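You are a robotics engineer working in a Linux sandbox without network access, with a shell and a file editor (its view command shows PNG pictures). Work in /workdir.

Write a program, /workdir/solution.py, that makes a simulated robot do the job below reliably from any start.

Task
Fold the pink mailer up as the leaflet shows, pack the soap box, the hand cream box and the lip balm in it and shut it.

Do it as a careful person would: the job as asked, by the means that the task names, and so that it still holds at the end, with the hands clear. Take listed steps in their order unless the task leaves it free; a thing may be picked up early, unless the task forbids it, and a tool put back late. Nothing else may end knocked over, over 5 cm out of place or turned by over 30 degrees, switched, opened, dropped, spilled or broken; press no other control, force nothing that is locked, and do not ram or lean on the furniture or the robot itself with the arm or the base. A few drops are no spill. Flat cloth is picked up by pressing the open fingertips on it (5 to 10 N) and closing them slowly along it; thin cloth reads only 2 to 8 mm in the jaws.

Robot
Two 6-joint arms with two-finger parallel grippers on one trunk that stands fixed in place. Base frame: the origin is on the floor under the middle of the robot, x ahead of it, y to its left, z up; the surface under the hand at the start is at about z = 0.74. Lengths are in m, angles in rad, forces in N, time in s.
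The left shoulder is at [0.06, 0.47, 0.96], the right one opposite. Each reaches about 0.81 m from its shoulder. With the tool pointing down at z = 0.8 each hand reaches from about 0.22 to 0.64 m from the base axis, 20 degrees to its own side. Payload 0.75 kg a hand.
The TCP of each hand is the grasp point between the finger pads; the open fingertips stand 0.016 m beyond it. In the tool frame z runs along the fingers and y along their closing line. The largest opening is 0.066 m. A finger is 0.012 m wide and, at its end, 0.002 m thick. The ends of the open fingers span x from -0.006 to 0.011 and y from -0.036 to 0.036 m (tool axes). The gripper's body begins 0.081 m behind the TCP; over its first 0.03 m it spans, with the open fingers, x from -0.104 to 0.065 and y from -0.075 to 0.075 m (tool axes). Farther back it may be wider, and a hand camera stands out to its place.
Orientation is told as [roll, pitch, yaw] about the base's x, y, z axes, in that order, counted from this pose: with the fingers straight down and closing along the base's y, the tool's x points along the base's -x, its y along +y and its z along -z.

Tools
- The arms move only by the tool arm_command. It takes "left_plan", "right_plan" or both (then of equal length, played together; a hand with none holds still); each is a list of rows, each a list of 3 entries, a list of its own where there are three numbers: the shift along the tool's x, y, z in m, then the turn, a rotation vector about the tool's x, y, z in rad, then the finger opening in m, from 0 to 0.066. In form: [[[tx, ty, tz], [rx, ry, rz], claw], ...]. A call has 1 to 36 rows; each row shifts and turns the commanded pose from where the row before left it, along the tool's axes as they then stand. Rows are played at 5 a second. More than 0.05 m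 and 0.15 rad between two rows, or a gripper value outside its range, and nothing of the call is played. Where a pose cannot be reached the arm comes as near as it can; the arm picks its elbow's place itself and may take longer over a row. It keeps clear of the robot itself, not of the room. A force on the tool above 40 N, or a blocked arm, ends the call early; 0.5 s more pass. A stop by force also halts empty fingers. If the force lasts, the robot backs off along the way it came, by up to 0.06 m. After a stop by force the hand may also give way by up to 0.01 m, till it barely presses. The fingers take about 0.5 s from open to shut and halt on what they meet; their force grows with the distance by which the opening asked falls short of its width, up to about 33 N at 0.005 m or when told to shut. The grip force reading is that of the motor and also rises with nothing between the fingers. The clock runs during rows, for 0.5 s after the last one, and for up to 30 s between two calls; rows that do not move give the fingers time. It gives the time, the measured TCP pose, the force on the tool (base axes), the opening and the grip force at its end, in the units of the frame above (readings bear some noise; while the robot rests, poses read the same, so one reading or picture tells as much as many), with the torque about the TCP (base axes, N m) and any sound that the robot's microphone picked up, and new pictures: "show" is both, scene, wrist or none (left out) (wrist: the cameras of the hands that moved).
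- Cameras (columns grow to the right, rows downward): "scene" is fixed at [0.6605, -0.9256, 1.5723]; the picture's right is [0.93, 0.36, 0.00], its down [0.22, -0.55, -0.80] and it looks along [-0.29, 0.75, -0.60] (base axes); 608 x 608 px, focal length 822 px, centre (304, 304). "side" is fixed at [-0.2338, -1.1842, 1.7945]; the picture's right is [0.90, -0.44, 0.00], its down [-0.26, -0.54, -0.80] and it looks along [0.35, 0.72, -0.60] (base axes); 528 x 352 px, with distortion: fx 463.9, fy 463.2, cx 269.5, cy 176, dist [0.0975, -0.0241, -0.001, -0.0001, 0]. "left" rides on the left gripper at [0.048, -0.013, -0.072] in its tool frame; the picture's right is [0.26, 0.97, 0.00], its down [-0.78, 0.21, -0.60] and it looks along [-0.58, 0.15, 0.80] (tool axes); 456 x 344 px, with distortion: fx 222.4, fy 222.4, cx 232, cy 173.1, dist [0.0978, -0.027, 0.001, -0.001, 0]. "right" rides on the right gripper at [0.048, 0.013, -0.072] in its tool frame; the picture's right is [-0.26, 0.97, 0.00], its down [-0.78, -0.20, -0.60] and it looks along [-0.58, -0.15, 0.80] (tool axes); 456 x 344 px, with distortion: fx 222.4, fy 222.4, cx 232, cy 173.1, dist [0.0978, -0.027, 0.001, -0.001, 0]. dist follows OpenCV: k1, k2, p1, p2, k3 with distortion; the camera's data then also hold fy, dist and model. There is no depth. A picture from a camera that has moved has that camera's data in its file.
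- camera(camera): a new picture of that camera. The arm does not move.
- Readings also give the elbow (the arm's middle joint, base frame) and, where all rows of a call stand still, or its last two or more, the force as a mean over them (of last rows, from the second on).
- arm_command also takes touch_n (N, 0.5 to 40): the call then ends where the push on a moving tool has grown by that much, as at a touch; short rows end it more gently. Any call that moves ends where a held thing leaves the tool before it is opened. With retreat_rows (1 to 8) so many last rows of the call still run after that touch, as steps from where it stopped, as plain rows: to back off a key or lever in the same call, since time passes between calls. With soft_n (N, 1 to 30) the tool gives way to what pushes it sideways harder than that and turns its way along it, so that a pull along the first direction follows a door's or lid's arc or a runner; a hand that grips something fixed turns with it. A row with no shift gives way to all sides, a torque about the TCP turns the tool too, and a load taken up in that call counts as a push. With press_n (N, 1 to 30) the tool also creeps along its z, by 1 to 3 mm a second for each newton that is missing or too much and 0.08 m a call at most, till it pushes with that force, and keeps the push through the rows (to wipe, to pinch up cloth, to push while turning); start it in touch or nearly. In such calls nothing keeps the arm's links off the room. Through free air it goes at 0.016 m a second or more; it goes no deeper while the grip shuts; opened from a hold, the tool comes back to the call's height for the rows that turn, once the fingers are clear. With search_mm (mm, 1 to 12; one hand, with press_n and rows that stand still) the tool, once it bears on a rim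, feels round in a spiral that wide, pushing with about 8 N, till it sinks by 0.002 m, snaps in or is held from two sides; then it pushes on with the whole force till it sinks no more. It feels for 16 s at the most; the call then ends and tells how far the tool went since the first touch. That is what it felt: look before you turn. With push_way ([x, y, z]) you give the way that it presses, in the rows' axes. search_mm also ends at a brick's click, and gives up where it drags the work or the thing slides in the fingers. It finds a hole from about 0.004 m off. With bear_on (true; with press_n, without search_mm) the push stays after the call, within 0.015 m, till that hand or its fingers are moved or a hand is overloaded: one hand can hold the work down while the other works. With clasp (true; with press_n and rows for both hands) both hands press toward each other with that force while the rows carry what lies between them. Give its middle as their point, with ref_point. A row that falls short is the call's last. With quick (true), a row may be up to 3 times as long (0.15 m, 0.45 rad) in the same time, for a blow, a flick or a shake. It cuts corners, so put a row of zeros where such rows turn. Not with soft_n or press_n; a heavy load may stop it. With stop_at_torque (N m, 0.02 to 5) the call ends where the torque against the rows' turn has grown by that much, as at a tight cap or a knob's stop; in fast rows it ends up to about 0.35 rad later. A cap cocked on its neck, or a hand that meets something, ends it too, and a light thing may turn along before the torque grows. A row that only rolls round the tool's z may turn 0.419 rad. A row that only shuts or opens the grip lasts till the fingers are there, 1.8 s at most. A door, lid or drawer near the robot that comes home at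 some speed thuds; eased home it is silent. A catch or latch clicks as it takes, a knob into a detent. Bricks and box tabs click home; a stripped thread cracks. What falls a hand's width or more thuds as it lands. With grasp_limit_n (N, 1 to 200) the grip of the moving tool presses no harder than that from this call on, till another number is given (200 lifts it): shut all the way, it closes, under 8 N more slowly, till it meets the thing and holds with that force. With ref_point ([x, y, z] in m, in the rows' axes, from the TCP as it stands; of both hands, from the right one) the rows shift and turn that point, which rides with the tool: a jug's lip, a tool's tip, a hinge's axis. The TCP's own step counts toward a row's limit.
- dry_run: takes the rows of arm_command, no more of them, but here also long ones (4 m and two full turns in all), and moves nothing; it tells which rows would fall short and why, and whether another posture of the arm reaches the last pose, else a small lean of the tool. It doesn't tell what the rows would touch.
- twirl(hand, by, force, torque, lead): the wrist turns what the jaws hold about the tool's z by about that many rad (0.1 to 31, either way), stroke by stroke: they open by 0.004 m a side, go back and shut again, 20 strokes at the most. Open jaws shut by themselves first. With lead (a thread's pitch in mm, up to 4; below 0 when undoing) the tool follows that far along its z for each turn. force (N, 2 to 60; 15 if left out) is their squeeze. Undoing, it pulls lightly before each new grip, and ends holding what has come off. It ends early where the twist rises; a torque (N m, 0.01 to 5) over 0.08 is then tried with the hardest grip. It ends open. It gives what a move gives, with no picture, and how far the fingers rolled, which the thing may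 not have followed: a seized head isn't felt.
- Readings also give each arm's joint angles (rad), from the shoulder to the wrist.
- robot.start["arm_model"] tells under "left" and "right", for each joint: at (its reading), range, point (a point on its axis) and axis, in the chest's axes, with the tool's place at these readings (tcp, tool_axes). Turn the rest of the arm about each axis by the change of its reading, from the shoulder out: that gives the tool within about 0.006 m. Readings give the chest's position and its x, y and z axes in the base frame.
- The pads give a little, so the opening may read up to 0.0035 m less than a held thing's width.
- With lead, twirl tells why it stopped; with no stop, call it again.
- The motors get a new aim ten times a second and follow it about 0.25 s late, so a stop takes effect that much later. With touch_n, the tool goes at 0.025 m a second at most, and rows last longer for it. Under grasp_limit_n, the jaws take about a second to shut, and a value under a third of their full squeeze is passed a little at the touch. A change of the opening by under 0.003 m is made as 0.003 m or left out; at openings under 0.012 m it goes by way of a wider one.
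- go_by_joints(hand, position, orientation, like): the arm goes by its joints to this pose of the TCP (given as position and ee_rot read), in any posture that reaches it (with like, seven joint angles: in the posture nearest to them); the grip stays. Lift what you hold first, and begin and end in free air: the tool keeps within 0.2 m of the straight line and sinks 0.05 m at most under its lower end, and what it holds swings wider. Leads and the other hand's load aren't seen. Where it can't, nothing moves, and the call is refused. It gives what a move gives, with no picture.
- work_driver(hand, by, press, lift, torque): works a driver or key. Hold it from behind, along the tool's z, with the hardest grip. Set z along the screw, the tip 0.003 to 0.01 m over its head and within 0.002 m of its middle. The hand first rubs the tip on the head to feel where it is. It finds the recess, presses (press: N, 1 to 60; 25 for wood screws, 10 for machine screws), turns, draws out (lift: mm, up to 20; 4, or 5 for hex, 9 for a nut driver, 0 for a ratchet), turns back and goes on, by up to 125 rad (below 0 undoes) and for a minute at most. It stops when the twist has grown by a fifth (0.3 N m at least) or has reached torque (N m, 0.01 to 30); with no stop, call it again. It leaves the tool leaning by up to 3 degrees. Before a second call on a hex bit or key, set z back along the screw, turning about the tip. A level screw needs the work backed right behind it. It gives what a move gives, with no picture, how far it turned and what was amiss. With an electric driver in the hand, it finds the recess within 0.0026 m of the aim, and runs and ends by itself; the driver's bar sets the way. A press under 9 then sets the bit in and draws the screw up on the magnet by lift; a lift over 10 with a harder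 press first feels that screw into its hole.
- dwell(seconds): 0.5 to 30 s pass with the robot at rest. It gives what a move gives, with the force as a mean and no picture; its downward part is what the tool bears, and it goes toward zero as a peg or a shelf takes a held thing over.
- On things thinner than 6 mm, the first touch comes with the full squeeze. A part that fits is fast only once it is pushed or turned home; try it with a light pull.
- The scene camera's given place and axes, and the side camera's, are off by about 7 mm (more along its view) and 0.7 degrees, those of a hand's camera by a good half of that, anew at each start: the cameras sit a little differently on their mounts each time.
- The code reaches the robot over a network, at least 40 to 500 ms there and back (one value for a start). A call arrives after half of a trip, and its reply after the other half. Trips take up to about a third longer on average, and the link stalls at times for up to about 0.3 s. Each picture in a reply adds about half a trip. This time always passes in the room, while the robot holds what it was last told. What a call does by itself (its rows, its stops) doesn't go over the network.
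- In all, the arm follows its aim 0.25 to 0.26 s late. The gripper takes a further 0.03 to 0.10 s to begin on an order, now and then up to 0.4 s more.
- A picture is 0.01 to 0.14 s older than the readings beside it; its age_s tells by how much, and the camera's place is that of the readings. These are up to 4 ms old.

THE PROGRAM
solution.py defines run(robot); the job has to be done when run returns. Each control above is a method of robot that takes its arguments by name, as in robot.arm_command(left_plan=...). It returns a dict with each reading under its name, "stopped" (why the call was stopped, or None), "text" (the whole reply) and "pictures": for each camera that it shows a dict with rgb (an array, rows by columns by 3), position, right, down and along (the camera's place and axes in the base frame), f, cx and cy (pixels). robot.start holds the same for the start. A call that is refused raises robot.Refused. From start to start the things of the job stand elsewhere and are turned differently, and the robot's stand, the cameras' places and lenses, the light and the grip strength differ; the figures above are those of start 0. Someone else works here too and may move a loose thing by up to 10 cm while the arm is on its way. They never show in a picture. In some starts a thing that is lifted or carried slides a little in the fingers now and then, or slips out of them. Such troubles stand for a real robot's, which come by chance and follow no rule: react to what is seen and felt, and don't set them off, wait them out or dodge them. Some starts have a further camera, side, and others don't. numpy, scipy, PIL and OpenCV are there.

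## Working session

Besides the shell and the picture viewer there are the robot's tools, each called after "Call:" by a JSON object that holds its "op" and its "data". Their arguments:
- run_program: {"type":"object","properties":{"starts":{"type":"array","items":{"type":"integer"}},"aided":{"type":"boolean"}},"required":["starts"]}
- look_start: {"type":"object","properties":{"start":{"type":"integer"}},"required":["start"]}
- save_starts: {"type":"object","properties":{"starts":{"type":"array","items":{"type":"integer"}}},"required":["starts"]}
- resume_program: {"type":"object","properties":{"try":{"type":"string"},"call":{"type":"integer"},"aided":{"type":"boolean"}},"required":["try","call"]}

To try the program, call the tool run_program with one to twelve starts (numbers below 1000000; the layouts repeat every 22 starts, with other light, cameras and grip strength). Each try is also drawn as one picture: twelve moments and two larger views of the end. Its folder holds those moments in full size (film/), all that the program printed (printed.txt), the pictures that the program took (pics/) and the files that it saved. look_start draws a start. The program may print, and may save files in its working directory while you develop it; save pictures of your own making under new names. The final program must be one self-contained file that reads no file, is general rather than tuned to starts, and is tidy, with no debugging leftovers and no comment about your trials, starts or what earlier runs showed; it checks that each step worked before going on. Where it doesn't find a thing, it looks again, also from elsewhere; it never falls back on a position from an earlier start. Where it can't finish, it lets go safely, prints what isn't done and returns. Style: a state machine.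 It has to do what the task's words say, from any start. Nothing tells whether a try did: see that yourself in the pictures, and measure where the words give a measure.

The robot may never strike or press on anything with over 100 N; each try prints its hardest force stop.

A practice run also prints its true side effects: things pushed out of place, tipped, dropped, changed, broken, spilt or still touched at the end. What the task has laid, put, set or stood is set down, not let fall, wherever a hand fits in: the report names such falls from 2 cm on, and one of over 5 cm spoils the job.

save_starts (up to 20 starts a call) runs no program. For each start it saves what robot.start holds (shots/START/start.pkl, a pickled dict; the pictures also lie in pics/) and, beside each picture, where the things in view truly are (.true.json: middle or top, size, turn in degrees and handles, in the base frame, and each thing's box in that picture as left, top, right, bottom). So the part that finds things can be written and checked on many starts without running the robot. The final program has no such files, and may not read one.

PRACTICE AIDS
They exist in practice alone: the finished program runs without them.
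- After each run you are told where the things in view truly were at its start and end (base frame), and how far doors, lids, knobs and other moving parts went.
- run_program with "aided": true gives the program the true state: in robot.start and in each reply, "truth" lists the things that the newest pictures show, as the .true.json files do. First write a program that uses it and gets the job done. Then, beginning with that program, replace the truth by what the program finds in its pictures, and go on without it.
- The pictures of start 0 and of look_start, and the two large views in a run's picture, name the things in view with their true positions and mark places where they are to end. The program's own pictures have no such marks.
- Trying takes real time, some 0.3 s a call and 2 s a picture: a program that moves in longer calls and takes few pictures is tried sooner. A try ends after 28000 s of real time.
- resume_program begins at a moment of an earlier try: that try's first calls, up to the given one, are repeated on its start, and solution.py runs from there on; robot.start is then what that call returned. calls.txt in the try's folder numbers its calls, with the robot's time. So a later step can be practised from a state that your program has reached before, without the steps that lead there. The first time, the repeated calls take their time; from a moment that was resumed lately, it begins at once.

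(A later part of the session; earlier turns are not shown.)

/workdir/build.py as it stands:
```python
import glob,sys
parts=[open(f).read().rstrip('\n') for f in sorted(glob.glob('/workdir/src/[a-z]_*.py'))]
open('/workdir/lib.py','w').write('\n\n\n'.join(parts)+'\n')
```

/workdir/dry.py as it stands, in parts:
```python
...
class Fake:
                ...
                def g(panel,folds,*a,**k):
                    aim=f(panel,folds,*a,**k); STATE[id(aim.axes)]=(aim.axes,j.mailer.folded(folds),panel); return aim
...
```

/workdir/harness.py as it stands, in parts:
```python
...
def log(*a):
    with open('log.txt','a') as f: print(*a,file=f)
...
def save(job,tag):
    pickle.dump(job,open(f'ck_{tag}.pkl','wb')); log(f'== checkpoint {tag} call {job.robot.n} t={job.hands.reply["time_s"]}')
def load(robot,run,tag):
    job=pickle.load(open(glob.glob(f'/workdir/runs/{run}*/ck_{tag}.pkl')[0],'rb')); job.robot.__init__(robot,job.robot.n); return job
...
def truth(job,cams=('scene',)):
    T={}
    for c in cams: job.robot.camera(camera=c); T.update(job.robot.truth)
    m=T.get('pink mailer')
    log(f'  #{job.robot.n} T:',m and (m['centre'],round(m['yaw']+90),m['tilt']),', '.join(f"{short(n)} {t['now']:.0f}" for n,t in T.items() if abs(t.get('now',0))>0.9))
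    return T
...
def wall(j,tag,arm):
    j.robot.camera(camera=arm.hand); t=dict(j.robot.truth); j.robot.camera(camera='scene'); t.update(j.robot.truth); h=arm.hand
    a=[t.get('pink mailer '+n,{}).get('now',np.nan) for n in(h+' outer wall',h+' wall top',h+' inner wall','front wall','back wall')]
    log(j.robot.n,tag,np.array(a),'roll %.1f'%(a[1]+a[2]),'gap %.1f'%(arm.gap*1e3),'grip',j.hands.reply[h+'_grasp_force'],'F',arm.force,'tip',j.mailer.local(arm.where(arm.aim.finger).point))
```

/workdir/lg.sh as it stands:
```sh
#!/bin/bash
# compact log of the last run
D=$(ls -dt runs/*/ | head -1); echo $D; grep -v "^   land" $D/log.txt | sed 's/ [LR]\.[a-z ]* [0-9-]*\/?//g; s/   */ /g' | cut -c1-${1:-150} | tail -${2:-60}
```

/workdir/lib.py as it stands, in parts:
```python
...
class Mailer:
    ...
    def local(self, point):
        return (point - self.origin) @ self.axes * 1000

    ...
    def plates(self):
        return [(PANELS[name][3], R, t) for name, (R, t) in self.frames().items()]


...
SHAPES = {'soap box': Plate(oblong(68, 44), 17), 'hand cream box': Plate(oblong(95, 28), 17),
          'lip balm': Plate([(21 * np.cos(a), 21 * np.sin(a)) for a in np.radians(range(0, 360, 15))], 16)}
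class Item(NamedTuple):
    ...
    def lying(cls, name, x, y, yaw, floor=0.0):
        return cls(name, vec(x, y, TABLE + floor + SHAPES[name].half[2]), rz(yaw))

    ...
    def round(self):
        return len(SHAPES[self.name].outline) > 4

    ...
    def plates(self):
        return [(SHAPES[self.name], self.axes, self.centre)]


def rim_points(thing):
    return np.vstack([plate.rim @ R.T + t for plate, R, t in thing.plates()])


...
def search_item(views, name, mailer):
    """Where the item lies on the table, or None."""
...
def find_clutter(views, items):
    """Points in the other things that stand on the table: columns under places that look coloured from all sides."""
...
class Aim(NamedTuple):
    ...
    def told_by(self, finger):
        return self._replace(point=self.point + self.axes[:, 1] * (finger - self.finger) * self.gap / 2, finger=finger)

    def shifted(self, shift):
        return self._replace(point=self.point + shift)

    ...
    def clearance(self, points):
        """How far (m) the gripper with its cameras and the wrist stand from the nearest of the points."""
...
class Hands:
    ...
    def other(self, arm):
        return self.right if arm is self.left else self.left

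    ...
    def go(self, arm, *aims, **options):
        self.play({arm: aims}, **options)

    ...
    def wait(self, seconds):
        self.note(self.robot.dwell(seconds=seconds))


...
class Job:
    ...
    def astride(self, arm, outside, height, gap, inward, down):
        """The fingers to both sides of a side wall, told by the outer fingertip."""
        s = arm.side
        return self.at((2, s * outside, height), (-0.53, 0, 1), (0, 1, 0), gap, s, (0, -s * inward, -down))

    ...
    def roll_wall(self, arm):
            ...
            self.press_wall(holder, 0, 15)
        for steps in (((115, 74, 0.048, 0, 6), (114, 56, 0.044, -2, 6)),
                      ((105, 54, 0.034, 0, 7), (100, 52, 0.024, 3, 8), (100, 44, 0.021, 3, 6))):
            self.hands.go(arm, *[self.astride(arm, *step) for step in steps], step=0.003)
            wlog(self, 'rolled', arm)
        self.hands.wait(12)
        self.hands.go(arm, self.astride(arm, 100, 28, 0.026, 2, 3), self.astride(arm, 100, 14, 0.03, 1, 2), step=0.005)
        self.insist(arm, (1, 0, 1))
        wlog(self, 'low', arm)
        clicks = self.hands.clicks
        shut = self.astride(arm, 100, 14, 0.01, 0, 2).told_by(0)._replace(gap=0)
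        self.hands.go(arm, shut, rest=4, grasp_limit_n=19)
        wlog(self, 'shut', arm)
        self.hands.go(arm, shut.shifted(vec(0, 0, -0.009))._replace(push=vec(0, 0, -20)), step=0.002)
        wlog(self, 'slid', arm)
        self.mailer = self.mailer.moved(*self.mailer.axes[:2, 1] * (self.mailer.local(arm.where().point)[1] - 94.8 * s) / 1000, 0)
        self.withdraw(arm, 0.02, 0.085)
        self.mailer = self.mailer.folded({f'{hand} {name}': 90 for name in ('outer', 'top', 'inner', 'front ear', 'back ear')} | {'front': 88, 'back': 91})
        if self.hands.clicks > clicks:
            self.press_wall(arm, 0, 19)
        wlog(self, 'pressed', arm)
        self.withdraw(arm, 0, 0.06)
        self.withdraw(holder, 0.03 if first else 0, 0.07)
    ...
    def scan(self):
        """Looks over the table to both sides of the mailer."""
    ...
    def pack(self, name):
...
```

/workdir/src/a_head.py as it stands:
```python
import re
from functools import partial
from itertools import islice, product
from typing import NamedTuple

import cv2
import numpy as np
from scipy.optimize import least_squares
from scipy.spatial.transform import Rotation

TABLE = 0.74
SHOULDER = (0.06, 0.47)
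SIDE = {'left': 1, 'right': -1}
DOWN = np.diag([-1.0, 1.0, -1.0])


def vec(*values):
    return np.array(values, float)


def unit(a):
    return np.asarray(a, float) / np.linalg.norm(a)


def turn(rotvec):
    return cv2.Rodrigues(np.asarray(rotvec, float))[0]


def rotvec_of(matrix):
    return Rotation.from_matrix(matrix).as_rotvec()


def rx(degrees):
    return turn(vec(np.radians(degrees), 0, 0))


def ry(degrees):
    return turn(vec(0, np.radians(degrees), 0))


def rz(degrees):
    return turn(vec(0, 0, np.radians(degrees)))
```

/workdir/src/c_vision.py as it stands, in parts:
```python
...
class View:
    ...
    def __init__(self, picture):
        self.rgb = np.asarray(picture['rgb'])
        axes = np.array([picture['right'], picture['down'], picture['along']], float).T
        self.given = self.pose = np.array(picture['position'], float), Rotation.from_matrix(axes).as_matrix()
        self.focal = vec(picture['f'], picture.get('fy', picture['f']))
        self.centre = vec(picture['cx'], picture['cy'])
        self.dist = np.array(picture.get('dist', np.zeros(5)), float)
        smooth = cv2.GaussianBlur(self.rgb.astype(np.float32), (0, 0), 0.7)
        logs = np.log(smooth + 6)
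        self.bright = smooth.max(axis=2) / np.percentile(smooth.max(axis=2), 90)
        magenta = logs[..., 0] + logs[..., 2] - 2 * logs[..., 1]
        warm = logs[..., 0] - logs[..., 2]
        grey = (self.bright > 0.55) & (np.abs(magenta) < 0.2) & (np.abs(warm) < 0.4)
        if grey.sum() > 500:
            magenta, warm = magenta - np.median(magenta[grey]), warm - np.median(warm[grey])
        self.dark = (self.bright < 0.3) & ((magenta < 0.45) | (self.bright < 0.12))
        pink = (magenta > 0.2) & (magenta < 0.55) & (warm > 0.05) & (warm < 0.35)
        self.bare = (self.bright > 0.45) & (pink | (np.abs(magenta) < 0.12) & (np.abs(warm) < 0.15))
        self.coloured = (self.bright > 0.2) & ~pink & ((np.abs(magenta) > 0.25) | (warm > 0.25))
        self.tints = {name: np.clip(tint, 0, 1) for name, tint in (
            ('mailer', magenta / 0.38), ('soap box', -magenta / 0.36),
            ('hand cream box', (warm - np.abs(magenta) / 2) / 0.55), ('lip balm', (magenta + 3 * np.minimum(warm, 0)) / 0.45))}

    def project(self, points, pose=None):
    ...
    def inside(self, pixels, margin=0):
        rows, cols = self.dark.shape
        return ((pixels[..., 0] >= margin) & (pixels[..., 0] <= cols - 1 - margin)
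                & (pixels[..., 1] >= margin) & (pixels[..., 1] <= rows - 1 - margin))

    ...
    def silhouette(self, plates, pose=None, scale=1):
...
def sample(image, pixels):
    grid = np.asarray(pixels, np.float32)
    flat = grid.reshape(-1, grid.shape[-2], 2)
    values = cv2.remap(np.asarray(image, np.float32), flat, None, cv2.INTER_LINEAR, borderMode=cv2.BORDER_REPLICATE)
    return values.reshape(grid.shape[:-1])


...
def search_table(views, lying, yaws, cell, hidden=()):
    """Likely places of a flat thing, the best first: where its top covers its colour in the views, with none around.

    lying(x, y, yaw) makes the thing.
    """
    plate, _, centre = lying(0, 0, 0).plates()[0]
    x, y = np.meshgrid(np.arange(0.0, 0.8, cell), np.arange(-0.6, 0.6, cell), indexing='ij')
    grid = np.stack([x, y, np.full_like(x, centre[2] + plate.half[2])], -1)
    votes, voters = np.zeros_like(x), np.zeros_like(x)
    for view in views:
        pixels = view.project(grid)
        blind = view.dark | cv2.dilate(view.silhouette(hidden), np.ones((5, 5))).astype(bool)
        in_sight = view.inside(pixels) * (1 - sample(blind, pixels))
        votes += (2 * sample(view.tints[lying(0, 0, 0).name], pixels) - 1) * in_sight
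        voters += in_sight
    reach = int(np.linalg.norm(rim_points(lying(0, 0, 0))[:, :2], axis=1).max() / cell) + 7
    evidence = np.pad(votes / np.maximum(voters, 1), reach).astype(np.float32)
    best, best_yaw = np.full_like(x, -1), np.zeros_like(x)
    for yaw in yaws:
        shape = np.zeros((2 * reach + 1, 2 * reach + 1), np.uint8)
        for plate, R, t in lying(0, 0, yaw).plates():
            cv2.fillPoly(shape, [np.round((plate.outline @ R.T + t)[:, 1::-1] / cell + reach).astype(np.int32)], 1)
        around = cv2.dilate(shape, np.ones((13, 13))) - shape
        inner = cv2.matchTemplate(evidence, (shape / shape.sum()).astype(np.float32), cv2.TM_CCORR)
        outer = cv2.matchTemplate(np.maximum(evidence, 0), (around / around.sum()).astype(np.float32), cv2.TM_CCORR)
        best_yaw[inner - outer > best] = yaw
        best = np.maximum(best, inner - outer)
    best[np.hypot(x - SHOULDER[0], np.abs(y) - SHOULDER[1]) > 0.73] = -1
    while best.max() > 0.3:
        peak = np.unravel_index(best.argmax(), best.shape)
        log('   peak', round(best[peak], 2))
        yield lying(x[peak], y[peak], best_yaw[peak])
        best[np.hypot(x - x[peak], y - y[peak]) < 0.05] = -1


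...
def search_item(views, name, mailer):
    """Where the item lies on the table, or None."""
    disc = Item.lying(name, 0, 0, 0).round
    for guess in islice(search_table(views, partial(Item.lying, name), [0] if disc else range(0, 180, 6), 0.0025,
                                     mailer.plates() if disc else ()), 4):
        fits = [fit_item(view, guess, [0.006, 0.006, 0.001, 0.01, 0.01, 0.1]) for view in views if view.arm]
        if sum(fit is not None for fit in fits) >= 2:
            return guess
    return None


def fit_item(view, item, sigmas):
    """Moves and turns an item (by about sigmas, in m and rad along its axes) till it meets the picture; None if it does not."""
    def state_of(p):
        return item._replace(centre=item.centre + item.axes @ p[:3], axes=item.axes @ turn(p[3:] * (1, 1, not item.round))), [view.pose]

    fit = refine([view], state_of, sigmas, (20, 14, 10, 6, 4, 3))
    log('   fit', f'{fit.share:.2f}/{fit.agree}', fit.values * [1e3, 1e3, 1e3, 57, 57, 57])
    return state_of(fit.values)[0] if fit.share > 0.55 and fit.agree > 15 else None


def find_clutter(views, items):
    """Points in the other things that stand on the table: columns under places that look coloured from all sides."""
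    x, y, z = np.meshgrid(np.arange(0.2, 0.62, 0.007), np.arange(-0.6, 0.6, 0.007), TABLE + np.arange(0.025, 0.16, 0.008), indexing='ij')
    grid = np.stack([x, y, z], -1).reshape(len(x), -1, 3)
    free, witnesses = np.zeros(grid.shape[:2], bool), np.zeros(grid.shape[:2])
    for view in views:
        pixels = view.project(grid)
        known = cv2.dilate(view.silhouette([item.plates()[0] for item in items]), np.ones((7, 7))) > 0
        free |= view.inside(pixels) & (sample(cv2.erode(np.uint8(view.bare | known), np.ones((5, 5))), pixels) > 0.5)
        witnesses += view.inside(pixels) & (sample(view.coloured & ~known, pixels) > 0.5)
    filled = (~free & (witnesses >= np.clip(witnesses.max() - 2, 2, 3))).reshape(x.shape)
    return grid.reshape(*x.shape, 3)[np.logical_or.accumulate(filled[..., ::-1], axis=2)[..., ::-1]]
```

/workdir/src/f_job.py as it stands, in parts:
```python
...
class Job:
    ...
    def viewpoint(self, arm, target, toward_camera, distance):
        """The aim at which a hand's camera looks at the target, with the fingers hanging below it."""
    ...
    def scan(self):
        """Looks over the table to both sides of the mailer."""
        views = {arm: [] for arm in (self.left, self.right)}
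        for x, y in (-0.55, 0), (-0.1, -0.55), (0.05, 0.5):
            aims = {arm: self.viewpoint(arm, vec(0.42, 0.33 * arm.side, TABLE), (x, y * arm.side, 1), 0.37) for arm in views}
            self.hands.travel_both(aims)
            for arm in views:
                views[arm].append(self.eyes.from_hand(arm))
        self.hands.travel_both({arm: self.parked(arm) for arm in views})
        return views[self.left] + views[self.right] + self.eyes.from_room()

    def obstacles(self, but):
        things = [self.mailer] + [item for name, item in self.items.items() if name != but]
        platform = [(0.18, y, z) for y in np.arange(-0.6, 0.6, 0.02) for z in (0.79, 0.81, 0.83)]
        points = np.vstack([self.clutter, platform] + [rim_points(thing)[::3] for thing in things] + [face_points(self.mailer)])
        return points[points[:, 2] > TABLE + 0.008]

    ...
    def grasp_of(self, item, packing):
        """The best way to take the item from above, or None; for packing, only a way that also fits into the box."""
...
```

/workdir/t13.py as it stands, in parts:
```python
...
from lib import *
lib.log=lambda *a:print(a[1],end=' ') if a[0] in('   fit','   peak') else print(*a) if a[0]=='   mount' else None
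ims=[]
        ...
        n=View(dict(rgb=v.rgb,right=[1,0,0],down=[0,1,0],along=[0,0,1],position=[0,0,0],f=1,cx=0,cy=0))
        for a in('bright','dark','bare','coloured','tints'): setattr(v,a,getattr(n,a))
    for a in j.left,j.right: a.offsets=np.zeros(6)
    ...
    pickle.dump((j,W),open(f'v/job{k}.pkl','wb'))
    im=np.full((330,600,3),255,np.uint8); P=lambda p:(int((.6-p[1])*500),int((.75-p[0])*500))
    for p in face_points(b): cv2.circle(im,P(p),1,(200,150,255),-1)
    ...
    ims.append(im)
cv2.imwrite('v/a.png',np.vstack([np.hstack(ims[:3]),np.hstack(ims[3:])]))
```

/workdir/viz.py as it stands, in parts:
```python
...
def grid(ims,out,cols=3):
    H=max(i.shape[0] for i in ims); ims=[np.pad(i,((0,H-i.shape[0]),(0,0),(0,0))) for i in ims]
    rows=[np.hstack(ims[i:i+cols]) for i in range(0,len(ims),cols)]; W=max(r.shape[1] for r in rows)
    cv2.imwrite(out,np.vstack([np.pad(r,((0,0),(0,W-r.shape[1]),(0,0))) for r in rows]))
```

View /workdir/v/b.png

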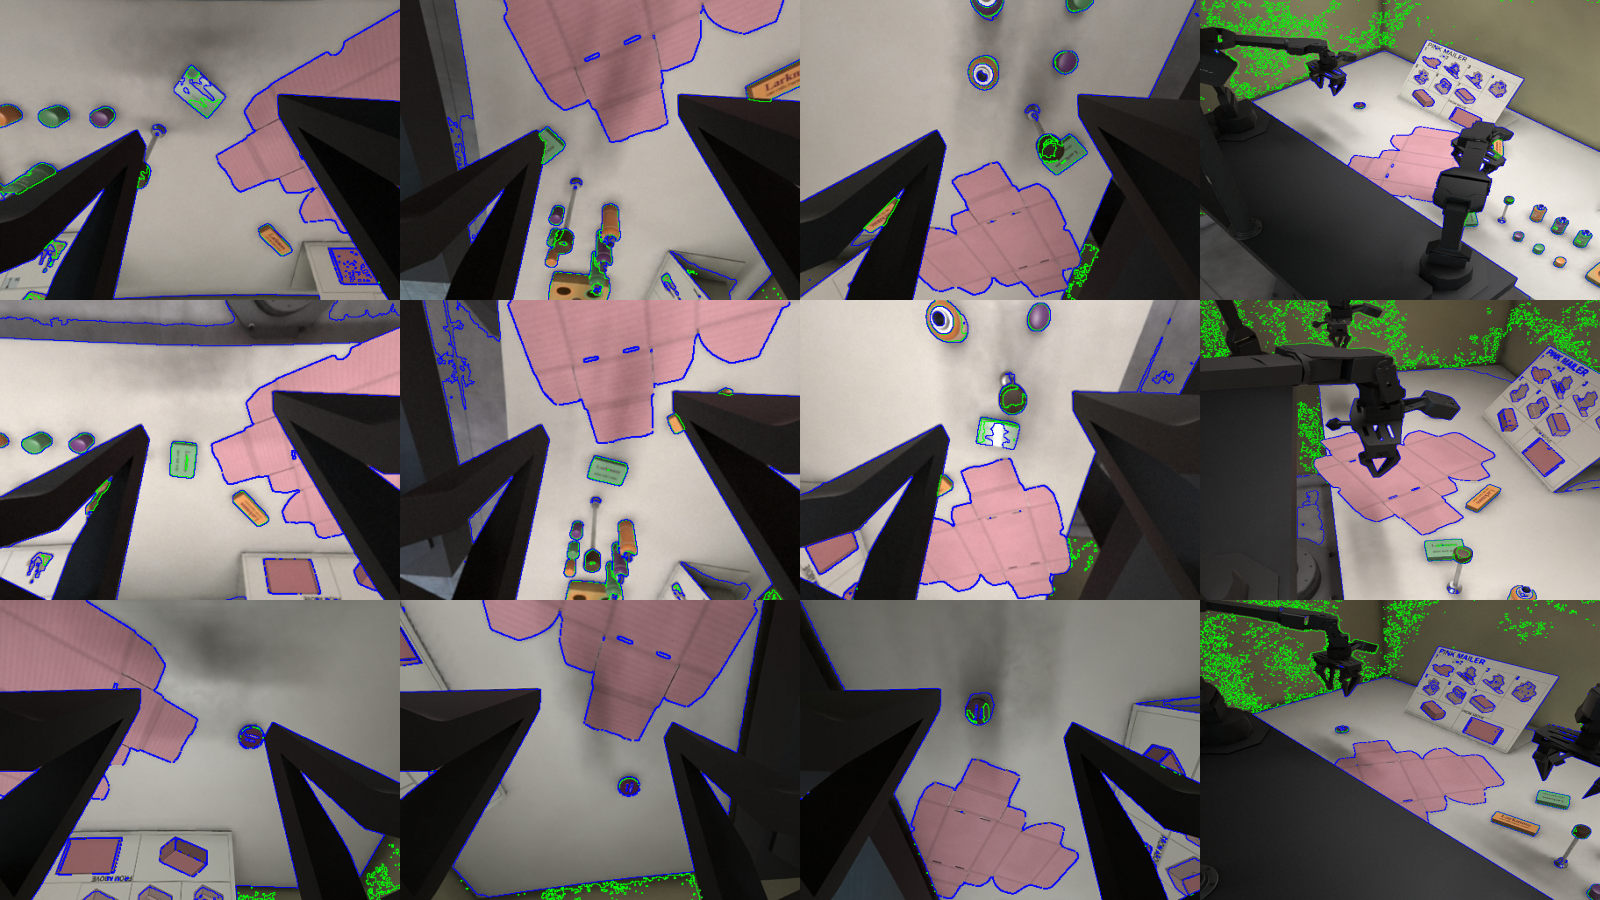

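```bash
cd /workdir && python - <<'E'
s=open('src/c_vision.py').read()
s=s.replace("""        self.coloured = (self.bright > 0.2) & ~pink & ((np.abs(magenta) > 0.25) | (warm > 0.25))
""","""        solid = cv2.morphologyEx(np.uint8(~self.bare), cv2.MORPH_OPEN, np.ones((3, 3)))
        regions = cv2.connectedComponents(np.pad(solid, 1, constant_values=1))[1]
        self.surroundings = cv2.dilate(np.uint8(regions == regions[0, 0]), np.ones((3, 3)))[1:-1, 1:-1] > 0
""")
s=s.replace("(magenta + 3 * np.minimum(warm, 0)) / 0.45","(magenta + 3 * np.minimum(warm, 0)) / 0.3")
s=s.replace("""    votes, voters = np.zeros_like(x), np.zeros_like(x)
    for view in views:
        pixels = view.project(grid)
        blind = view.dark | cv2.dilate(view.silhouette(hidden), np.ones((5, 5))).astype(bool)
        in_sight = view.inside(pixels) * (1 - sample(blind, pixels))
        votes += (2 * sample(view.tints[lying(0, 0, 0).name], pixels) - 1) * in_sight
        voters += in_sight
""","""    votes, voters = np.zeros_like(x), np.zeros_like(x)
    for view in views:
        pixels, tint = view.project(grid), view.tints[lying(0, 0, 0).name]
        blind = view.dark | view.surroundings & (tint < 0.8) | cv2.dilate(view.silhouette(hidden), np.ones((5, 5))).astype(bool)
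        in_sight = view.inside(pixels) * (1 - sample(blind, pixels))
        votes += (2 * sample(tint, pixels) - 1) * in_sight
        voters += in_sight
""")
s=s.replace("while best.max() > 0.3:","while best.max() > 0.1:")
s=s.replace("""        fits = [fit_item(view, guess, [0.006, 0.006, 0.001, 0.01, 0.01, 0.1]) for view in views if view.arm]
        if sum(fit is not None for fit in fits) >= 2:""","""        if sum(fit_item(view, guess, [0.006, 0.006, 0.001, 0.01, 0.01, 0.1]) is not None for view in views) >= 2:""")
s=s.replace("fit.share > 0.55 and fit.agree > 15 else","fit.share > 0.55 and fit.agree > 12 else")
s=s.replace("""sample(view.coloured & ~known, pixels) > 0.5)
    filled = (~free & (witnesses >= np.clip(witnesses.max() - 2, 2, 3))).reshape(x.shape)""","""sample(~(view.bare | view.surroundings | known), pixels) > 0.5)
    filled = (~free & (witnesses >= 2)).reshape(x.shape)""")
s=s.replace("columns under places that look coloured from all sides","columns under places through which no view sees the table")
open('src/c_vision.py','w').write(s)
s=open('t13.py').read()
s=s.replace("'coloured'","'surroundings'").replace("else print(*a) if a[0]=='   mount' else None","else None").replace("print(a[1],end=' ') if","print(a[1],end=' ') if a[1]!='0.00/0' and")
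open('t13.py','w').write(s)
E
python build.py && rm -f v/a.png && time python t13.py
```

```text
0.73 2: M 7 1 -1
0.85 0.97/67 1.02/42 1.00/41 1.00/59 [ 3.  -2.5]
0.54 1.00/53 0.34/28 0.91/93 1.00/70 1.00/27 [ 5.  -0.5]
0.83 0.96/24 0.96/22 1.56/28 0.55/16 1.00/30 [8.5 0.5]
0.8 3: M 1 -0 0
0.53 0.60/41 1.07/29 1.02/54 0.96/22 0.94/59 [ 3. -2.]
0.85 0.98/62 1.00/30 0.75/9 0.83/38 0.98/62 [ 0. -3.]
0.76 0.79/19 0.73/22 0.77/23 0.67/20 0.90/27 [2.5 1. ]
0.78 7: M -1 0 -0
0.71 0.88/57 1.03/32 0.92/45 1.64/46 [2.  2.5]
0.41 0.56/9 1.03/40 0.28/23 0.98/65 0.98/65 [1.  3.5]
0.67 0.07/2 0.29/8 0.26/8 0.28 0.68/19 0.41/7 0.62/15 0.48/10 1.20/30 [-4.  4.]
0.81 8: M -2 0 -1
0.64 0.67/45 1.10/32 1.03/34 1.12/56 1.28/55 [-3.  2.]
0.54 1.00/67 0.40/32 0.91/89 1.00/62 0.97/63 [-3.   1.5]
0.77 1.00/28 1.10/22 0.82/18 2.50/20 1.93/29 [1. 1.]
0.73 10: M -2 -2 -0
0.55 1.00/74 1.04/58 0.82/55 0.83/45 1.00/57 [-4.  -1.5]
0.83 0.97/62 1.00/20 1.00/15 0.98/63 1.00/62 [-3.  -3.5]
0.81 0.63/19 0.45/5 1.00/9 0.73/22 [-1.  -0.5]
0.72 20: M -2 1 0
0.63 1.00/51 0.95/53 0.82/55 0.77/43 1.00/57 [-4.   4.5]
0.75 1.00/62 1.00/51 0.98/62 0.98/56 0.97/71 [-5.5  0.5]
0.6 1.05/21 0.82/9 0.86/18 1.08/14 [ 0.5 -0.5]
real	0m13.962s
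user	0m13.692s
sys	0m0.526s
```

```bash
cd /workdir && python -c "
import cv2; a=cv2.imread('v/a.png'); cv2.imwrite('v/a.png',cv2.resize(a,None,fx=.7,fy=.7,interpolation=cv2.INTER_AREA))"
```

```text
(no output)
```

View /workdir/v/a.png

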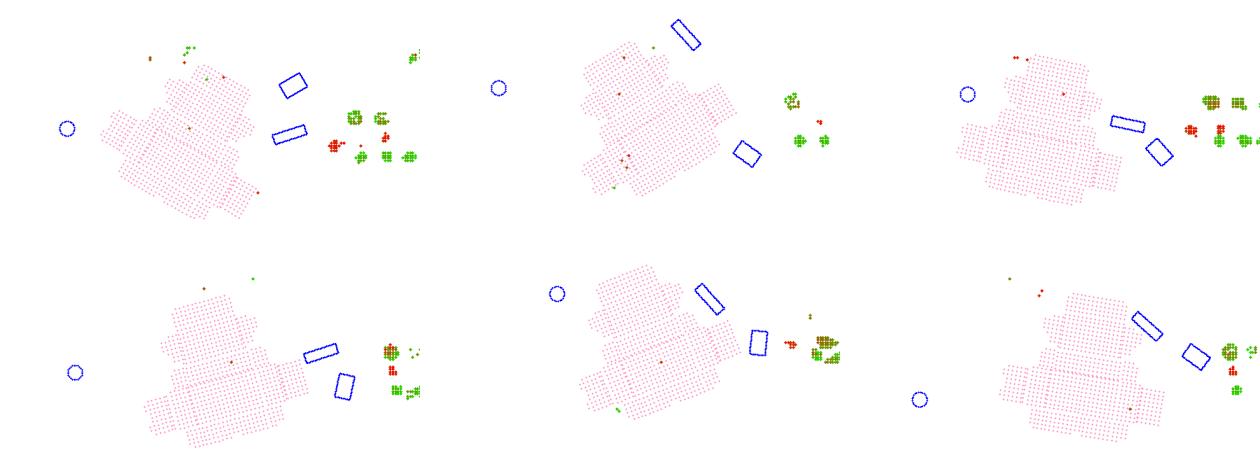

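```bash
cd /workdir && python - <<'E'
s=open('src/c_vision.py').read()
a=s.index("        known = cv2.dilate(view.silhouette([item")
s=s[:a]+"""        known = np.zeros_like(view.bare)
        for item in items:
            known |= (cv2.dilate(view.silhouette(item.plates()), np.ones((7, 7))) > 0) & (view.bright > 0.45)
        free |= view.inside(pixels) & (sample(cv2.erode(np.uint8(view.bare | known), np.ones((5, 5))), pixels) > 0.5)
        witnesses += view.inside(pixels) & (sample(~(view.bare | view.surroundings | known), pixels) > 0.5)
    lumps, _ = ndimage.label((~free & (witnesses >= 2)).reshape(x.shape), np.ones((3, 3, 3)))
    filled = (lumps > 0) & (np.bincount(lumps.ravel())[lumps] >= 5)
    return grid.reshape(*x.shape, 3)[np.logical_or.accumulate(filled[..., ::-1], axis=2)[..., ::-1]]
"""
open('src/c_vision.py','w').write(s)
s=open('src/a_head.py').read()
s=s.replace("from scipy.optimize","from scipy import ndimage\nfrom scipy.optimize")
open('src/a_head.py','w').write(s)
s=open('src/f_job.py').read()
s=s.replace("""        for x, y in (-0.55, 0), (-0.1, -0.55), (0.05, 0.5):
            aims = {arm: self.viewpoint(arm, vec(0.42, 0.33 * arm.side, TABLE), (x, y * arm.side, 1), 0.37) for arm in views}""",
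"""        for ahead, x, y in (0.42, -0.55, 0), (0.52, -0.25, -0.5), (0.34, 0.05, -0.5), (0.42, 0.05, 0.5):
            aims = {arm: self.viewpoint(arm, vec(ahead, 0.33 * arm.side, TABLE), (x, y * arm.side, 1), 0.37) for arm in views}""")
open('src/f_job.py','w').write(s)
s=open('t13.py').read()
s=s.replace("cv2.imwrite('v/a.png',np.vstack([np.hstack(ims[:3]),np.hstack(ims[3:])]))","cv2.imwrite('v/a.png',cv2.resize(np.vstack([np.hstack(ims[:3]),np.hstack(ims[3:])]),None,fx=.6,fy=.6,interpolation=cv2.INTER_AREA))")
s=s.replace("    im=np.full","""    for n,it in j.items.items():
        t=time.time(); g=j.grasp_of(it,True); print('   ',n,g and (round(g.clearance(j.obstacles(n))*1e3),g.axes[:,2].round(2)),round(time.time()-t,1))
    im=np.full""")
s=s.replace("lib.log=lambda *a:","lib.log=lambda *a:None and ")
open('t13.py','w').write(s)
E
python build.py && rm -f v/a.png && time python t13.py | grep -v '^\['; cat dry.py | head -50
```

```text
2: M 7 1 -1
    soap box (68, array([-0.1,  0.2, -1. ])) 0.0
    hand cream box (35, array([-0.1,  0.2, -1. ])) 0.0
    lip balm (20, array([ 0.3,  0.1, -1. ])) 0.0
3: M 1 -0 0
    soap box (21, array([-0.2, -0.3, -0.9])) 0.0
    hand cream box (100, array([ 0.3,  0.3, -0.9])) 0.1
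    lip balm (100, array([ 0.3,  0. , -1. ])) 0.0
7: M -1 0 -0
    soap box (22, array([-0.2, -0.2, -1. ])) 0.0
    hand cream box (25, array([ 0.1,  0.2, -1. ])) 0.0
    lip balm (100, array([ 0.3,  0. , -1. ])) 0.0
8: M -2 0 -1
    soap box (39, array([-0.2,  0.1, -1. ])) 0.0
    hand cream box (30, array([-0.1,  0.2, -1. ])) 0.0
    lip balm (14, array([-0.5,  0.2, -0.9])) 0.1
10: M -2 -2 -0
    soap box (23, array([-0.5, -0. , -0.9])) 0.0
    hand cream box (67, array([ 0.2,  0.2, -1. ])) 0.0
    lip balm (100, array([ 0.3,  0. , -1. ])) 0.0
20: M -2 1 0
    soap box (29, array([-0.1, -0.2, -1. ])) 0.0
    hand cream box (64, array([ 0.2,  0.2, -1. ])) 0.0
    lip balm (20, array([-0.2, -0.5, -0.8])) 0.0
"""offline: plays Job methods with a perfect arm; reports reach, joints, clearances"""
import lib,pickle,numpy as np,harness,inspect,clear
from lib import *
np.set_printoptions(precision=0,suppress=True,linewidth=220)
lib.wlog=lib.st=lib.truth=lib.save=lib.seen=lambda *a,**k:None; lib.log=lambda *a:None
class Fake:
    def __init__(s,start): s.start=start
VERB=0; STATE={}; TRACE=[]; LIMIT=6
_folded=Mailer.folded; _init=Aim.__new__
def make(x=.39,y=0,yaw=0,folds=None,start=9):
    j=Job(Fake(pickle.load(open(f'/workdir/shots/{start}/start.pkl','rb')))); j.mailer=Mailer(x,y,yaw,folds); H=j.hands
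    for name in('on','against'):
        if hasattr(j,name):
            def wrap(f):
                def g(panel,folds,*a,**k):
                    aim=f(panel,folds,*a,**k); STATE[id(aim.axes)]=(aim.axes,j.mailer.folded(folds),panel); return aim
                return g
            setattr(j,name,wrap(getattr(j,name)))
    def play(paths,step=.03,rest=0,**k):
        f=[x for x in inspect.stack()[1:] if x.function not in('go','travel','play','settle')][0]
        res={a:dict(miss=0,Q=[],C={}) for a in paths}
        for aims in zip(*paths.values()):
            a0={arm:arm.aim for arm in paths}
            for i in range(1,5):
                for arm,aim in zip(paths,aims): arm.command(a0[arm].toward(aim,i/4))
                for arm,aim in zip(paths,aims):
                    r=res[arm]; r['Q'].append(arm.wanted); r['miss']=max(r['miss'],arm.miss(arm.aim,arm.wanted))
                    s=STATE.get(id(aim.axes))
                    if i==4 or (i==2 and not s):
                        m=s[1] if s else j.mailer; TRACE.append((f.function,arm.hand,arm.aim,m))
                        for kk,v in clear.clearances(arm.aim,m,H.other(arm).aim).items(): r['C'][kk]=min(v,r['C'].get(kk,999))
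        for arm,r in res.items():
            arm.joints=arm.wanted.copy(); arm.gap=arm.aim.gap; Q=np.degrees(r['Q'])
            C={k:v for k,v in r['C'].items() if v<(LIMIT+8 if k.endswith(('hand','platform','table','caddy')) else LIMIT) and ('tip' not in k or v<-1 or 'hand' in k)}
            bad=r['miss']>.001 or np.abs(Q[:,4]).min()<14 or C
            if bad or VERB: print(f'{f.function}:{f.lineno}',arm.hand[0],'MISS %.0f'%(r['miss']*1e3) if r['miss']>.001 else '',Q[-1],'Q6 %.0f'%np.abs(Q[:,4]).min() if np.abs(Q[:,4]).min()<20 else '',harness.short(clear.worst(C,5,True)))
    H.play=play; H.wait=lambda s:None; H.settle=lambda *a,**k:None; j.look=lambda *a,**k:None
    H.play({a:[j.parked(a)] for a in (j.left,j.right)})
    return j
real	0m12.549s
user	0m12.587s
sys	0m0.328s
```

```bash
cd /workdir && python - <<'E'
s=open('src/f_job.py').read()
s=s.replace("""            aims = {arm: self.viewpoint(arm, vec(ahead, 0.33 * arm.side, TABLE), (x, y * arm.side, 1), 0.37) for arm in views}
""","""            aims = {}
            for arm, lean in product(views, (0.2, 0.6, 1)):
                aim = self.viewpoint(arm, vec(ahead, 0.33 * arm.side, TABLE), (x * lean, y * lean * arm.side, 1), 0.37)
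                if arm not in aims or aim.clearance(rim_points(self.mailer)) > 0.05:
                    aims[arm] = aim
""")
open('src/f_job.py','w').write(s)
E
python build.py; cat > solution.py <<'E'
import sys; sys.path.insert(0,'/workdir')
from lib import *
from harness import *
def run(robot):
    j=load(robot,'059','flaps'); j.items={}; j.clutter=np.zeros((0,3))
    j.roll_wall(j.left); save(j,'wall1')
    j.roll_wall(j.right); save(j,'box')
    W=j.scan()
    for n in SHAPES: j.items[n]=search_item(W,n,j.mailer); log(n,j.items[n].centre*1000)
    j.clutter=find_clutter(W,j.items.values()); save(j,'scan')
    for n in SHAPES:
        j.pack(n); T=truth(j,('scene','right')); log([(k,j.mailer.local(np.array(T[k]['centre'])),T[k]['yaw']) for k in SHAPES if k in T]); save(j,n.split()[0])
E
```

```text
(no output)
```

Call:
{"op": "resume_program", "data": {"try": "059_start9", "call": 317, "aided": true}}

```text
start 9: the program ran to its end; ended at 871 s after 213 calls; force stops 0; side effects: none; picture: runs/061_start9/film.png
truly, at the start (base frame, m): pink mailer middle [0.342, 0.004, 0.741], turned -90.0 degrees; soap box middle [0.456, -0.199, 0.748], turned -177.0 degrees; pink mailer inside top [0.346, 0.005, 0.743], turned -90.0 degrees; hand cream box middle [0.344, -0.295, 0.748], turned 63.0 degrees; lip balm middle [0.6, 0.242, 0.748], turned 17.0 degrees; caddy handle middle [0.375, -0.405, 0.812], turned -180.0 degrees; pink mailer left outer wall middle [0.342, 0.134, 0.741], turned to -0.0 degrees (shut 90.0, open 0.0); pink mailer left wall top middle [0.341, 0.169, 0.741], turned to 0.0 degrees (shut 90.0, open 0.0); pink mailer left front ear middle [0.255, 0.124, 0.741], turned to -0.0 degrees (shut 90.0, open 0.0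); pink mailer left inner wall middle [0.341, 0.204, 0.741], turned to 0.0 degrees (shut 90.0, open 0.0); pink mailer left back ear middle [0.428, 0.125, 0.741], turned to 0.0 degrees (shut 90.0, open 0.0); pink mailer right inner wall middle [0.344, -0.195, 0.741], turned to 0.0 degrees (shut 90.0, open 0.0); pink mailer right wall top middle [0.343, -0.16, 0.741], turned to 0.0 degrees (shut 90.0, open 0.0); pink mailer front wall middle [0.255, 0.004, 0.741], turned to 0.0 degrees (shut 90.0, open 0.0); pink mailer right back ear middle [0.43, -0.115, 0.741], turned to 0.0 degrees (shut 90.0, open 0.0); pink mailer back wall middle [0.431, 0.005, 0.741], turned to -0.0 degrees (shut 90.0, open 0.0)
truly, at the end (base frame, m): pink mailer middle [0.389, 0.006, 0.741], turned -89.0 degrees; soap box middle [0.396, -0.051, 0.751], turned 7.0 degrees; pink mailer inside top [0.393, 0.006, 0.743], turned -89.0 degrees; hand cream box middle [0.397, -0.003, 0.751], turned -180.0 degrees; lip balm middle [0.403, 0.032, 0.759], turned 16.0 degrees; caddy handle middle [0.375, -0.405, 0.812], turned -180.0 degrees; pink mailer left wall top middle [0.387, 0.144, 0.794], turned to 46.9 degrees (shut 90.0, open 0.0); pink mailer left lid wing middle [0.46, 0.117, 0.859], turned to 8.9 degrees (shut 90.0, open 0.0); pink mailer left inner wall middle [0.387, 0.115, 0.808], turned to 61.9 degrees (shut 90.0, open 0.0); pink mailer right lid wing middle [0.466, -0.103, 0.858], turned to 1.0 degrees (shut 90.0, open 0.0); pink mailer right wall top middle [0.39, -0.089, 0.806], turned to 73.7 degrees (shut 90.0, open 0.0); pink mailer left outer wall middle [0.387, 0.125, 0.766], turned to 50.3 degrees (shut 90.0, open 0.0); purple cap middle [0.345, -0.485, 0.754], turned -180.0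 degrees; pink mailer left front ear middle [0.355, 0.101, 0.773], turned to 88.2 degrees (shut 90.0, open 0.0); orange bottle middle [0.455, -0.465, 0.782], turned -90.0 degrees; pink mailer right front ear middle [0.358, -0.089, 0.773], turned to 89.5 degrees (shut 90.0, open 0.0)
truly, parts that move: pink mailer left outer wall turns from 90 (shut) to 0 (open) degrees: -0 at the start, -0 to 90.4 on the way, 50.3 at the end; pink mailer left wall top turns from 90 (shut) to 0 (open) degrees: 0 at the start, -0.1 to 89 on the way, 46.9 at the end; pink mailer left front ear turns from 90 (shut) to 0 (open) degrees: -0 at the start, -0 to 90.1 on the way, 88.2 at the end; pink mailer left inner wall turns from 90 (shut) to 0 (open) degrees: 0 at the start, 0 to 110.6 on the way, 61.9 at the end; pink mailer left back ear turns from 90 (shut) to 0 (open) degrees: 0 at the start, 0 to 107.4 on the way, 81.1 at the end; pink mailer right inner wall turns from 90 (shut) to 0 (open) degrees: 0 at the start, -0.6 to 108 on the way, 105.4 at the end; pink mailer right wall top turns from 90 (shut) to 0 (open) degrees: 0 at the start, 0 to 73.8 on the way, 73.7 at the end; pink mailer front wall turns from 90 (shut) to 0 (open) degrees: 0 at the start, 0 to 88.3 on the way, 87.8 at the end
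```

```bash
cd /workdir && ./lg.sh 170 100 | grep -v insist | grep -v ' fit ' | cut -c1-200
```

```text
runs/061_start9/
#342 upright r tip [ 19.1 -94.9 36.9] lag [ 2.4 -2.4 1.1] F [ 4.5 3.5 11.4] gap 2.2
 #344 T: ([0.401, 0.002, 0.741], -2, 0) R.back ear 85, L.top 69, L.inner 17, R.front ear 88, R.outer 14, L.outer 86, L.front ear 89, L.back ear 89, R.top 6, L.lid wing -2
347 rolled [85.4 79.5 46.3 nan nan] roll 125.8 gap 45.6 grip 1.3 F [-0.8 -1.5 5.4] tip [ -2.3 113.7 53.1]
 #348 STOP stopped in row 8 (left hand): the held thing left the tool; the commanded pose is now the [-0.7, 0.3, 1.2] [0.6, -0.4, -0.9]
 #349 STOP stopped in row 2 (left hand): the held thing left the tool; the commanded pose is now the [-0.3, 0.2, 2.1] [0.9, 0.1, -0.9]
352 rolled [90.2 87.9 67.6 nan nan] roll 155.5 gap 20.8 grip 2.6 F [0.4 3. 3.7] tip [ 0.3 99.4 42.1]
356 low [90.4 89. 69.6 88.3 nan] roll 158.6 gap 29.4 grip 2.3 F [-1.2 4.3 4.3] tip [ 2.7 99.1 15.5]
359 shut [ 90. 69.5 110.6 nan nan] roll 180.1 gap 8.6 grip 20.0 F [ 0.1 -1.6 2.6] tip [ 2. 93. 16.1]
362 slid [ 90. 70.3 109.8 nan 91.4] roll 180.1 gap 8.9 grip 19.9 F [-0.9 0.8 24.8] tip [ 2.8 93.2 9.4]
366 pressed [88.1 69.8 81.2 nan nan] roll 151.0 gap 20.5 grip 0.1 F [ 1.4 -2.3 -0.8] tip [-37.6 93.7 83.7]
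 #376 SEEN 0.397 -0.003 -3 share 0.59 n 883 err -2 -2 -1| front 88/? back 91/? lid -20/? L.front ear 90/88 L.back ear 90/81 L.outer 90/52 L.top 90/52 L.inner 90/62 L.wing
== checkpoint wall1 call 376 t=620.9
 #388 SEEN 0.397 -0.001 -3 share 0.66 n 609 err -2 -1 -1| front 88/88 back 91/80 lid -20/-5 L.front ear 90/88 L.back ear 90/81 L.outer 90/44 L.top 90/51 L.inner 90/62 L.w
394 raised [81.8 21.1 7.4 88.2 78. ] roll 28.5 gap 0.0 grip 16.3 F [-1.6 -2.3 0.9] tip [ -5.1 -99. 95.1]
397 raised [85.8 71.6 13.8 88.2 78. ] roll 85.4 gap 48.6 grip 0.4 F [-2. -2.4 2.6] tip [ -7.5 -65.6 73.5]
407 rolled [87.5 66.8 61.7 nan nan] roll 128.5 gap 45.6 grip 0.1 F [-1. 1.5 3.6] tip [ -5.5 -114.7 50.6]
410 rolled [90.4 60.2 90.6 nan nan] roll 150.8 gap 22.1 grip 4.2 F [-0.4 -4. 7.9] tip [ -3.5 -96.8 44.1]
414 low [89.6 70.5 89. nan nan] roll 159.5 gap 29.2 grip 1.9 F [-1.4 -3. 3.2] tip [ -0.1 -98.1 14.6]
417 shut [ 89.9 72.2 108. nan nan] roll 180.2 gap 8.4 grip 21.4 F [2. 6. 0.] tip [ -3.6 -90.5 11.1]
420 slid [ 89.9 73.7 106.5 nan nan] roll 180.2 gap 8.9 grip 20.8 F [-2.6 -1.1 25.9] tip [ -3.5 -89.4 10.1]
424 pressed [ 89.7 73.8 105.3 nan nan] roll 179.1 gap 20.5 grip 0.1 F [ 1.3 2.6 -0.9] tip [-45. -96. 82.]
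 #434 SEEN 0.396 0.001 -2 share 0.61 n 762 err -2 -3 -0| front 88/? back 91/? lid -17/? L.front ear 90/88 L.back ear 90/81 L.outer 90/52 L.top 90/50 L.inner 90/62 L.wing 
== checkpoint box call 434 t=710.7
 peak 0.76
soap box [ 475. -207.5 748.5]
 peak 0.69
hand cream box [ 340. -297.5 748.5]
 peak 0.78
lip balm [590. 235. 748.]
== checkpoint scan call 450 t=737.3
 way 1 32
#458 gripped 7.8 r tip [ 88.5 -204.9 7.8] lag [-1.4 0.6 0.1] F [-2.3 -1.6 0.5] gap 44.0
 way 2 26
 #465 SEEN 0.397 0.003 -3 share 0.72 n 457 err -1 -1 -1| front 88/88 back 91/83 lid -17/-5 L.inner 90/62 R.front ear 90/90 R.back ear 90/90 R.outer 90/90 R.top 90/74 R.in
#470 in box r tip [ 5.2 -39. 36.4] lag [-0.8 0.6 1.3] F [-1.6 -3. -0.5] gap 43.5
#471 set down r tip [ 5. -37.3 17. ] lag [-0.6 -0.9 -5.3] F [-1.3 -0.4 9.6] gap 44.0
 way 1 100
 #477 T: ([0.397, 0.0, 0.741], -2, 0) R.lid wing 1, L.top 50, L.lid wing 9, R.top 74, L.inner 62, R.front ear 90, R.outer 90, L.outer 51
[('soap box', array([ 3.4, -42.6, 11. ]), -3.0), ('hand cream box', array([ -37.8, -300. , 8. ]), 63.0), ('lip balm', array([191.2, 249.1, 8. ]), 17.0)]
== checkpoint soap call 477 t=783.9
 way 1 79
#484 gripped 6.6 r tip [ -32.1 -297.6 5.2] lag [-2.8 -1.5 -0.8] F [ 0.2 -0.2 4.4] gap 27.0
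 way 1 27
 #490 SEEN 0.395 -0.001 -2 share 0.67 n 476 err -2 -1 -0| front 88/88 back 91/83 lid -17/-5 L.front ear 90/88 L.back ear 90/81 L.outer 90/51 L.inner 90/62 R.front ear 90/
#496 in box r tip [-0.7 12.1 32.5] lag [-0.7 -1.8 -0.2] F [ 0.5 -1. -0.9] gap 27.0
#499 set down r tip [ 1.8 -10.7 5.4] lag [ 2.1 -1.6 0.9] F [-1.7 0.2 3.7] gap 27.0
 way 1 100
 #505 T: ([0.397, -0.003, 0.741], -2, 0) R.lid wing 1, L.top 50, L.lid wing 9, R.top 74, L.inner 62, R.front ear 90, R.outer 90, L.outer 51
[('soap box', array([ 9. , -57.4, 11. ]), 5.0), ('hand cream box', array([ 9. , -10.3, 11. ]), 178.0), ('lip balm', array([194.5, 251.5, 8. ]), 17.0)]
== checkpoint hand call 505 t=826.6
 way 1 89
#511 gripped 6.5 l tip [194.5 241.3 3.7] lag [-0.9 1.5 0.8] F [-1.8 0.3 -0.3] gap 41.3
 way 2 26
 #517 SEEN 0.395 -0.005 -2 share 0.58 n 409 err -2 -2 0| front 88/88 back 91/83 lid -17/-5 L.front ear 90/88 L.back ear 90/81 L.outer 90/51 L.top 90/50 L.inner 90/62 L.wi
#523 in box l tip [ 6.1 38.8 36.3] lag [-3.1 0.1 -4.6] F [ 8.4 -8. 21.2] gap 41.0
#524 set down l tip [ 9.2 29.3 34. ] lag [ -5.8 9. -28. ] F [ 2.7 -3.9 29.3] gap 40.8
 way 1 100
 #530 T: ([0.389, 0.006, 0.741], 1, 0) L.top 47, L.lid wing 9, L.inner 62, R.lid wing 1, R.top 74, L.outer 50, L.front ear 88, R.front ear 90
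[('soap box', array([ 2.1, -46.3, 11. ]), 7.0), ('hand cream box', array([ 1.5, 1.7, 11. ]), -180.0), ('lip balm', array([ 6.4, 36.9, 19. ]), 16.0)]
== checkpoint lip call 530 t=871.0
```

```bash
cd /workdir && grep -hE 'low|shut|slid|pressed|click|rolled' runs/059_start9/log.txt | cut -c1-170; echo; grep -hE 'click|insist' runs/061_start9/log.txt | cut -c1-170 | head
```

```text
346 rolled [84.6 78.7 44.4  nan  nan] roll 123.1 gap 45.4 grip 0.6 F [-1.5 -1.8  6.7] tip [ -2.5 113.5  53.3]
350 rolled [90.4 85.4 73.7  nan  nan] roll 159.1 gap 19.7 grip 2.8 F [1.2 1.5 4.2] tip [ 0.  98.5 41.7]
354 low [89.5 89.9 69.1 88.3  nan] roll 159.0 gap 29.4 grip 1.8 F [-1.9  2.7  2.4] tip [ 2.6 97.5 15.3]
357 shut [ 89.9  72.5 107.7   nan   nan] roll 180.2 gap 8.6 grip 17.2 F [ 0.5 -2.4  2.9] tip [ 2.8 93.5 15.1]
  #358 ! heard: click, click
360 slid [89.7 81.1 99.3  nan 91.1] roll 180.4 gap 8.9 grip 18.0 F [ 0.2 -2.1 23.2] tip [ 3.1 94.1  7.4]
369 pressed [89.5 89.2 90.1  nan  nan] roll 179.3 gap 0.0 grip 16.7 F [ 2.5 -1.5 19.7] tip [ 1.7 91.5 67.4]
clicks 2
408 rolled [82.4 92.4 12.5  nan  nan] roll 104.9 gap 45.1 grip 0.4 F [-0.2  0.7  2.7] tip [   6.6 -113.9   63.7]
411 rolled [90.4 99.3 11.   nan 89. ] roll 110.3 gap 23.2 grip 3.9 F [ 0.4 -4.7  8.7] tip [ 10.7 -95.6  60.8]
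418 low [89.8 98.8 59.4 88.2 89. ] roll 158.2 gap 30.2 grip 1.2 F [ 0.6 -0.3  2.2] tip [  3.6 -93.1  14.2]
421 shut [ 89.9  72.8 107.3  87.9   nan] roll 180.1 gap 8.9 grip 18.2 F [-0.2  3.3 -4. ] tip [  4.5 -89.6  22.9]
  #422 ! heard: click, click
424 slid [89.7 81.2 99.1 88.3  nan] roll 180.3 gap 8.6 grip 18.0 F [-4.4 -2.3 21.5] tip [  4.  -89.9  13.7]
435 pressed [89.5 81.4 97.9 89.4  nan] roll 179.3 gap 0.0 grip 16.0 F [ 4.6  5.3 16.5] tip [ -0.8 -93.1  67.6]
clicks 2

   insist [-0.7  0.  -1.5] [-1.2  4.3  4.3]
   insist [ 2.1 -0.1 -0.7] [-1.4 -3.   3.2]
   insist [ 3.  -0.9  0. ] [ 2.3  4.3 -0.8]
   insist [-0.3  0.5  0. ] [-1.4 -1.1  0.1]
```

```bash
cd /workdir && python - <<'E'
s=open('src/f_job.py').read()
s=s.replace("""        wlog(self, 'low', arm)
        clicks = self.hands.clicks
""","""        wlog(self, 'low', arm)
        return first

    def lock_wall(self, arm, first):
        s, holder, hand = arm.side, self.hands.other(arm), arm.hand
        clicks = self.hands.clicks
""")
open('src/f_job.py','w').write(s)
E
python build.py; cat > solution.py <<'E'
import sys; sys.path.insert(0,'/workdir')
from lib import *
from harness import *
def run(robot):
    j=load(robot,'059','flaps'); j.items={}; j.clutter=np.zeros((0,3))
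    j.roll_wall(j.left); save(j,'low'); arm=j.left
    shut = j.astride(arm, 100, 14, 0.01, 0, 2).told_by(0)._replace(gap=0)
    for f in (4,7,9,11,13,15,17,19):
        j.hands.go(arm, shut, rest=3, grasp_limit_n=f); wall(j,f'f{f}',arm)
        if arm.gap<.0105: break
    j.hands.wait(1); wall(j,f'wait',arm)
    j.hands.go(arm, shut.shifted(vec(0, 0, -0.009))._replace(push=vec(0, 0, -20)), step=0.002); wall(j,f'slid',arm)
E
```

```text
(no output)
```

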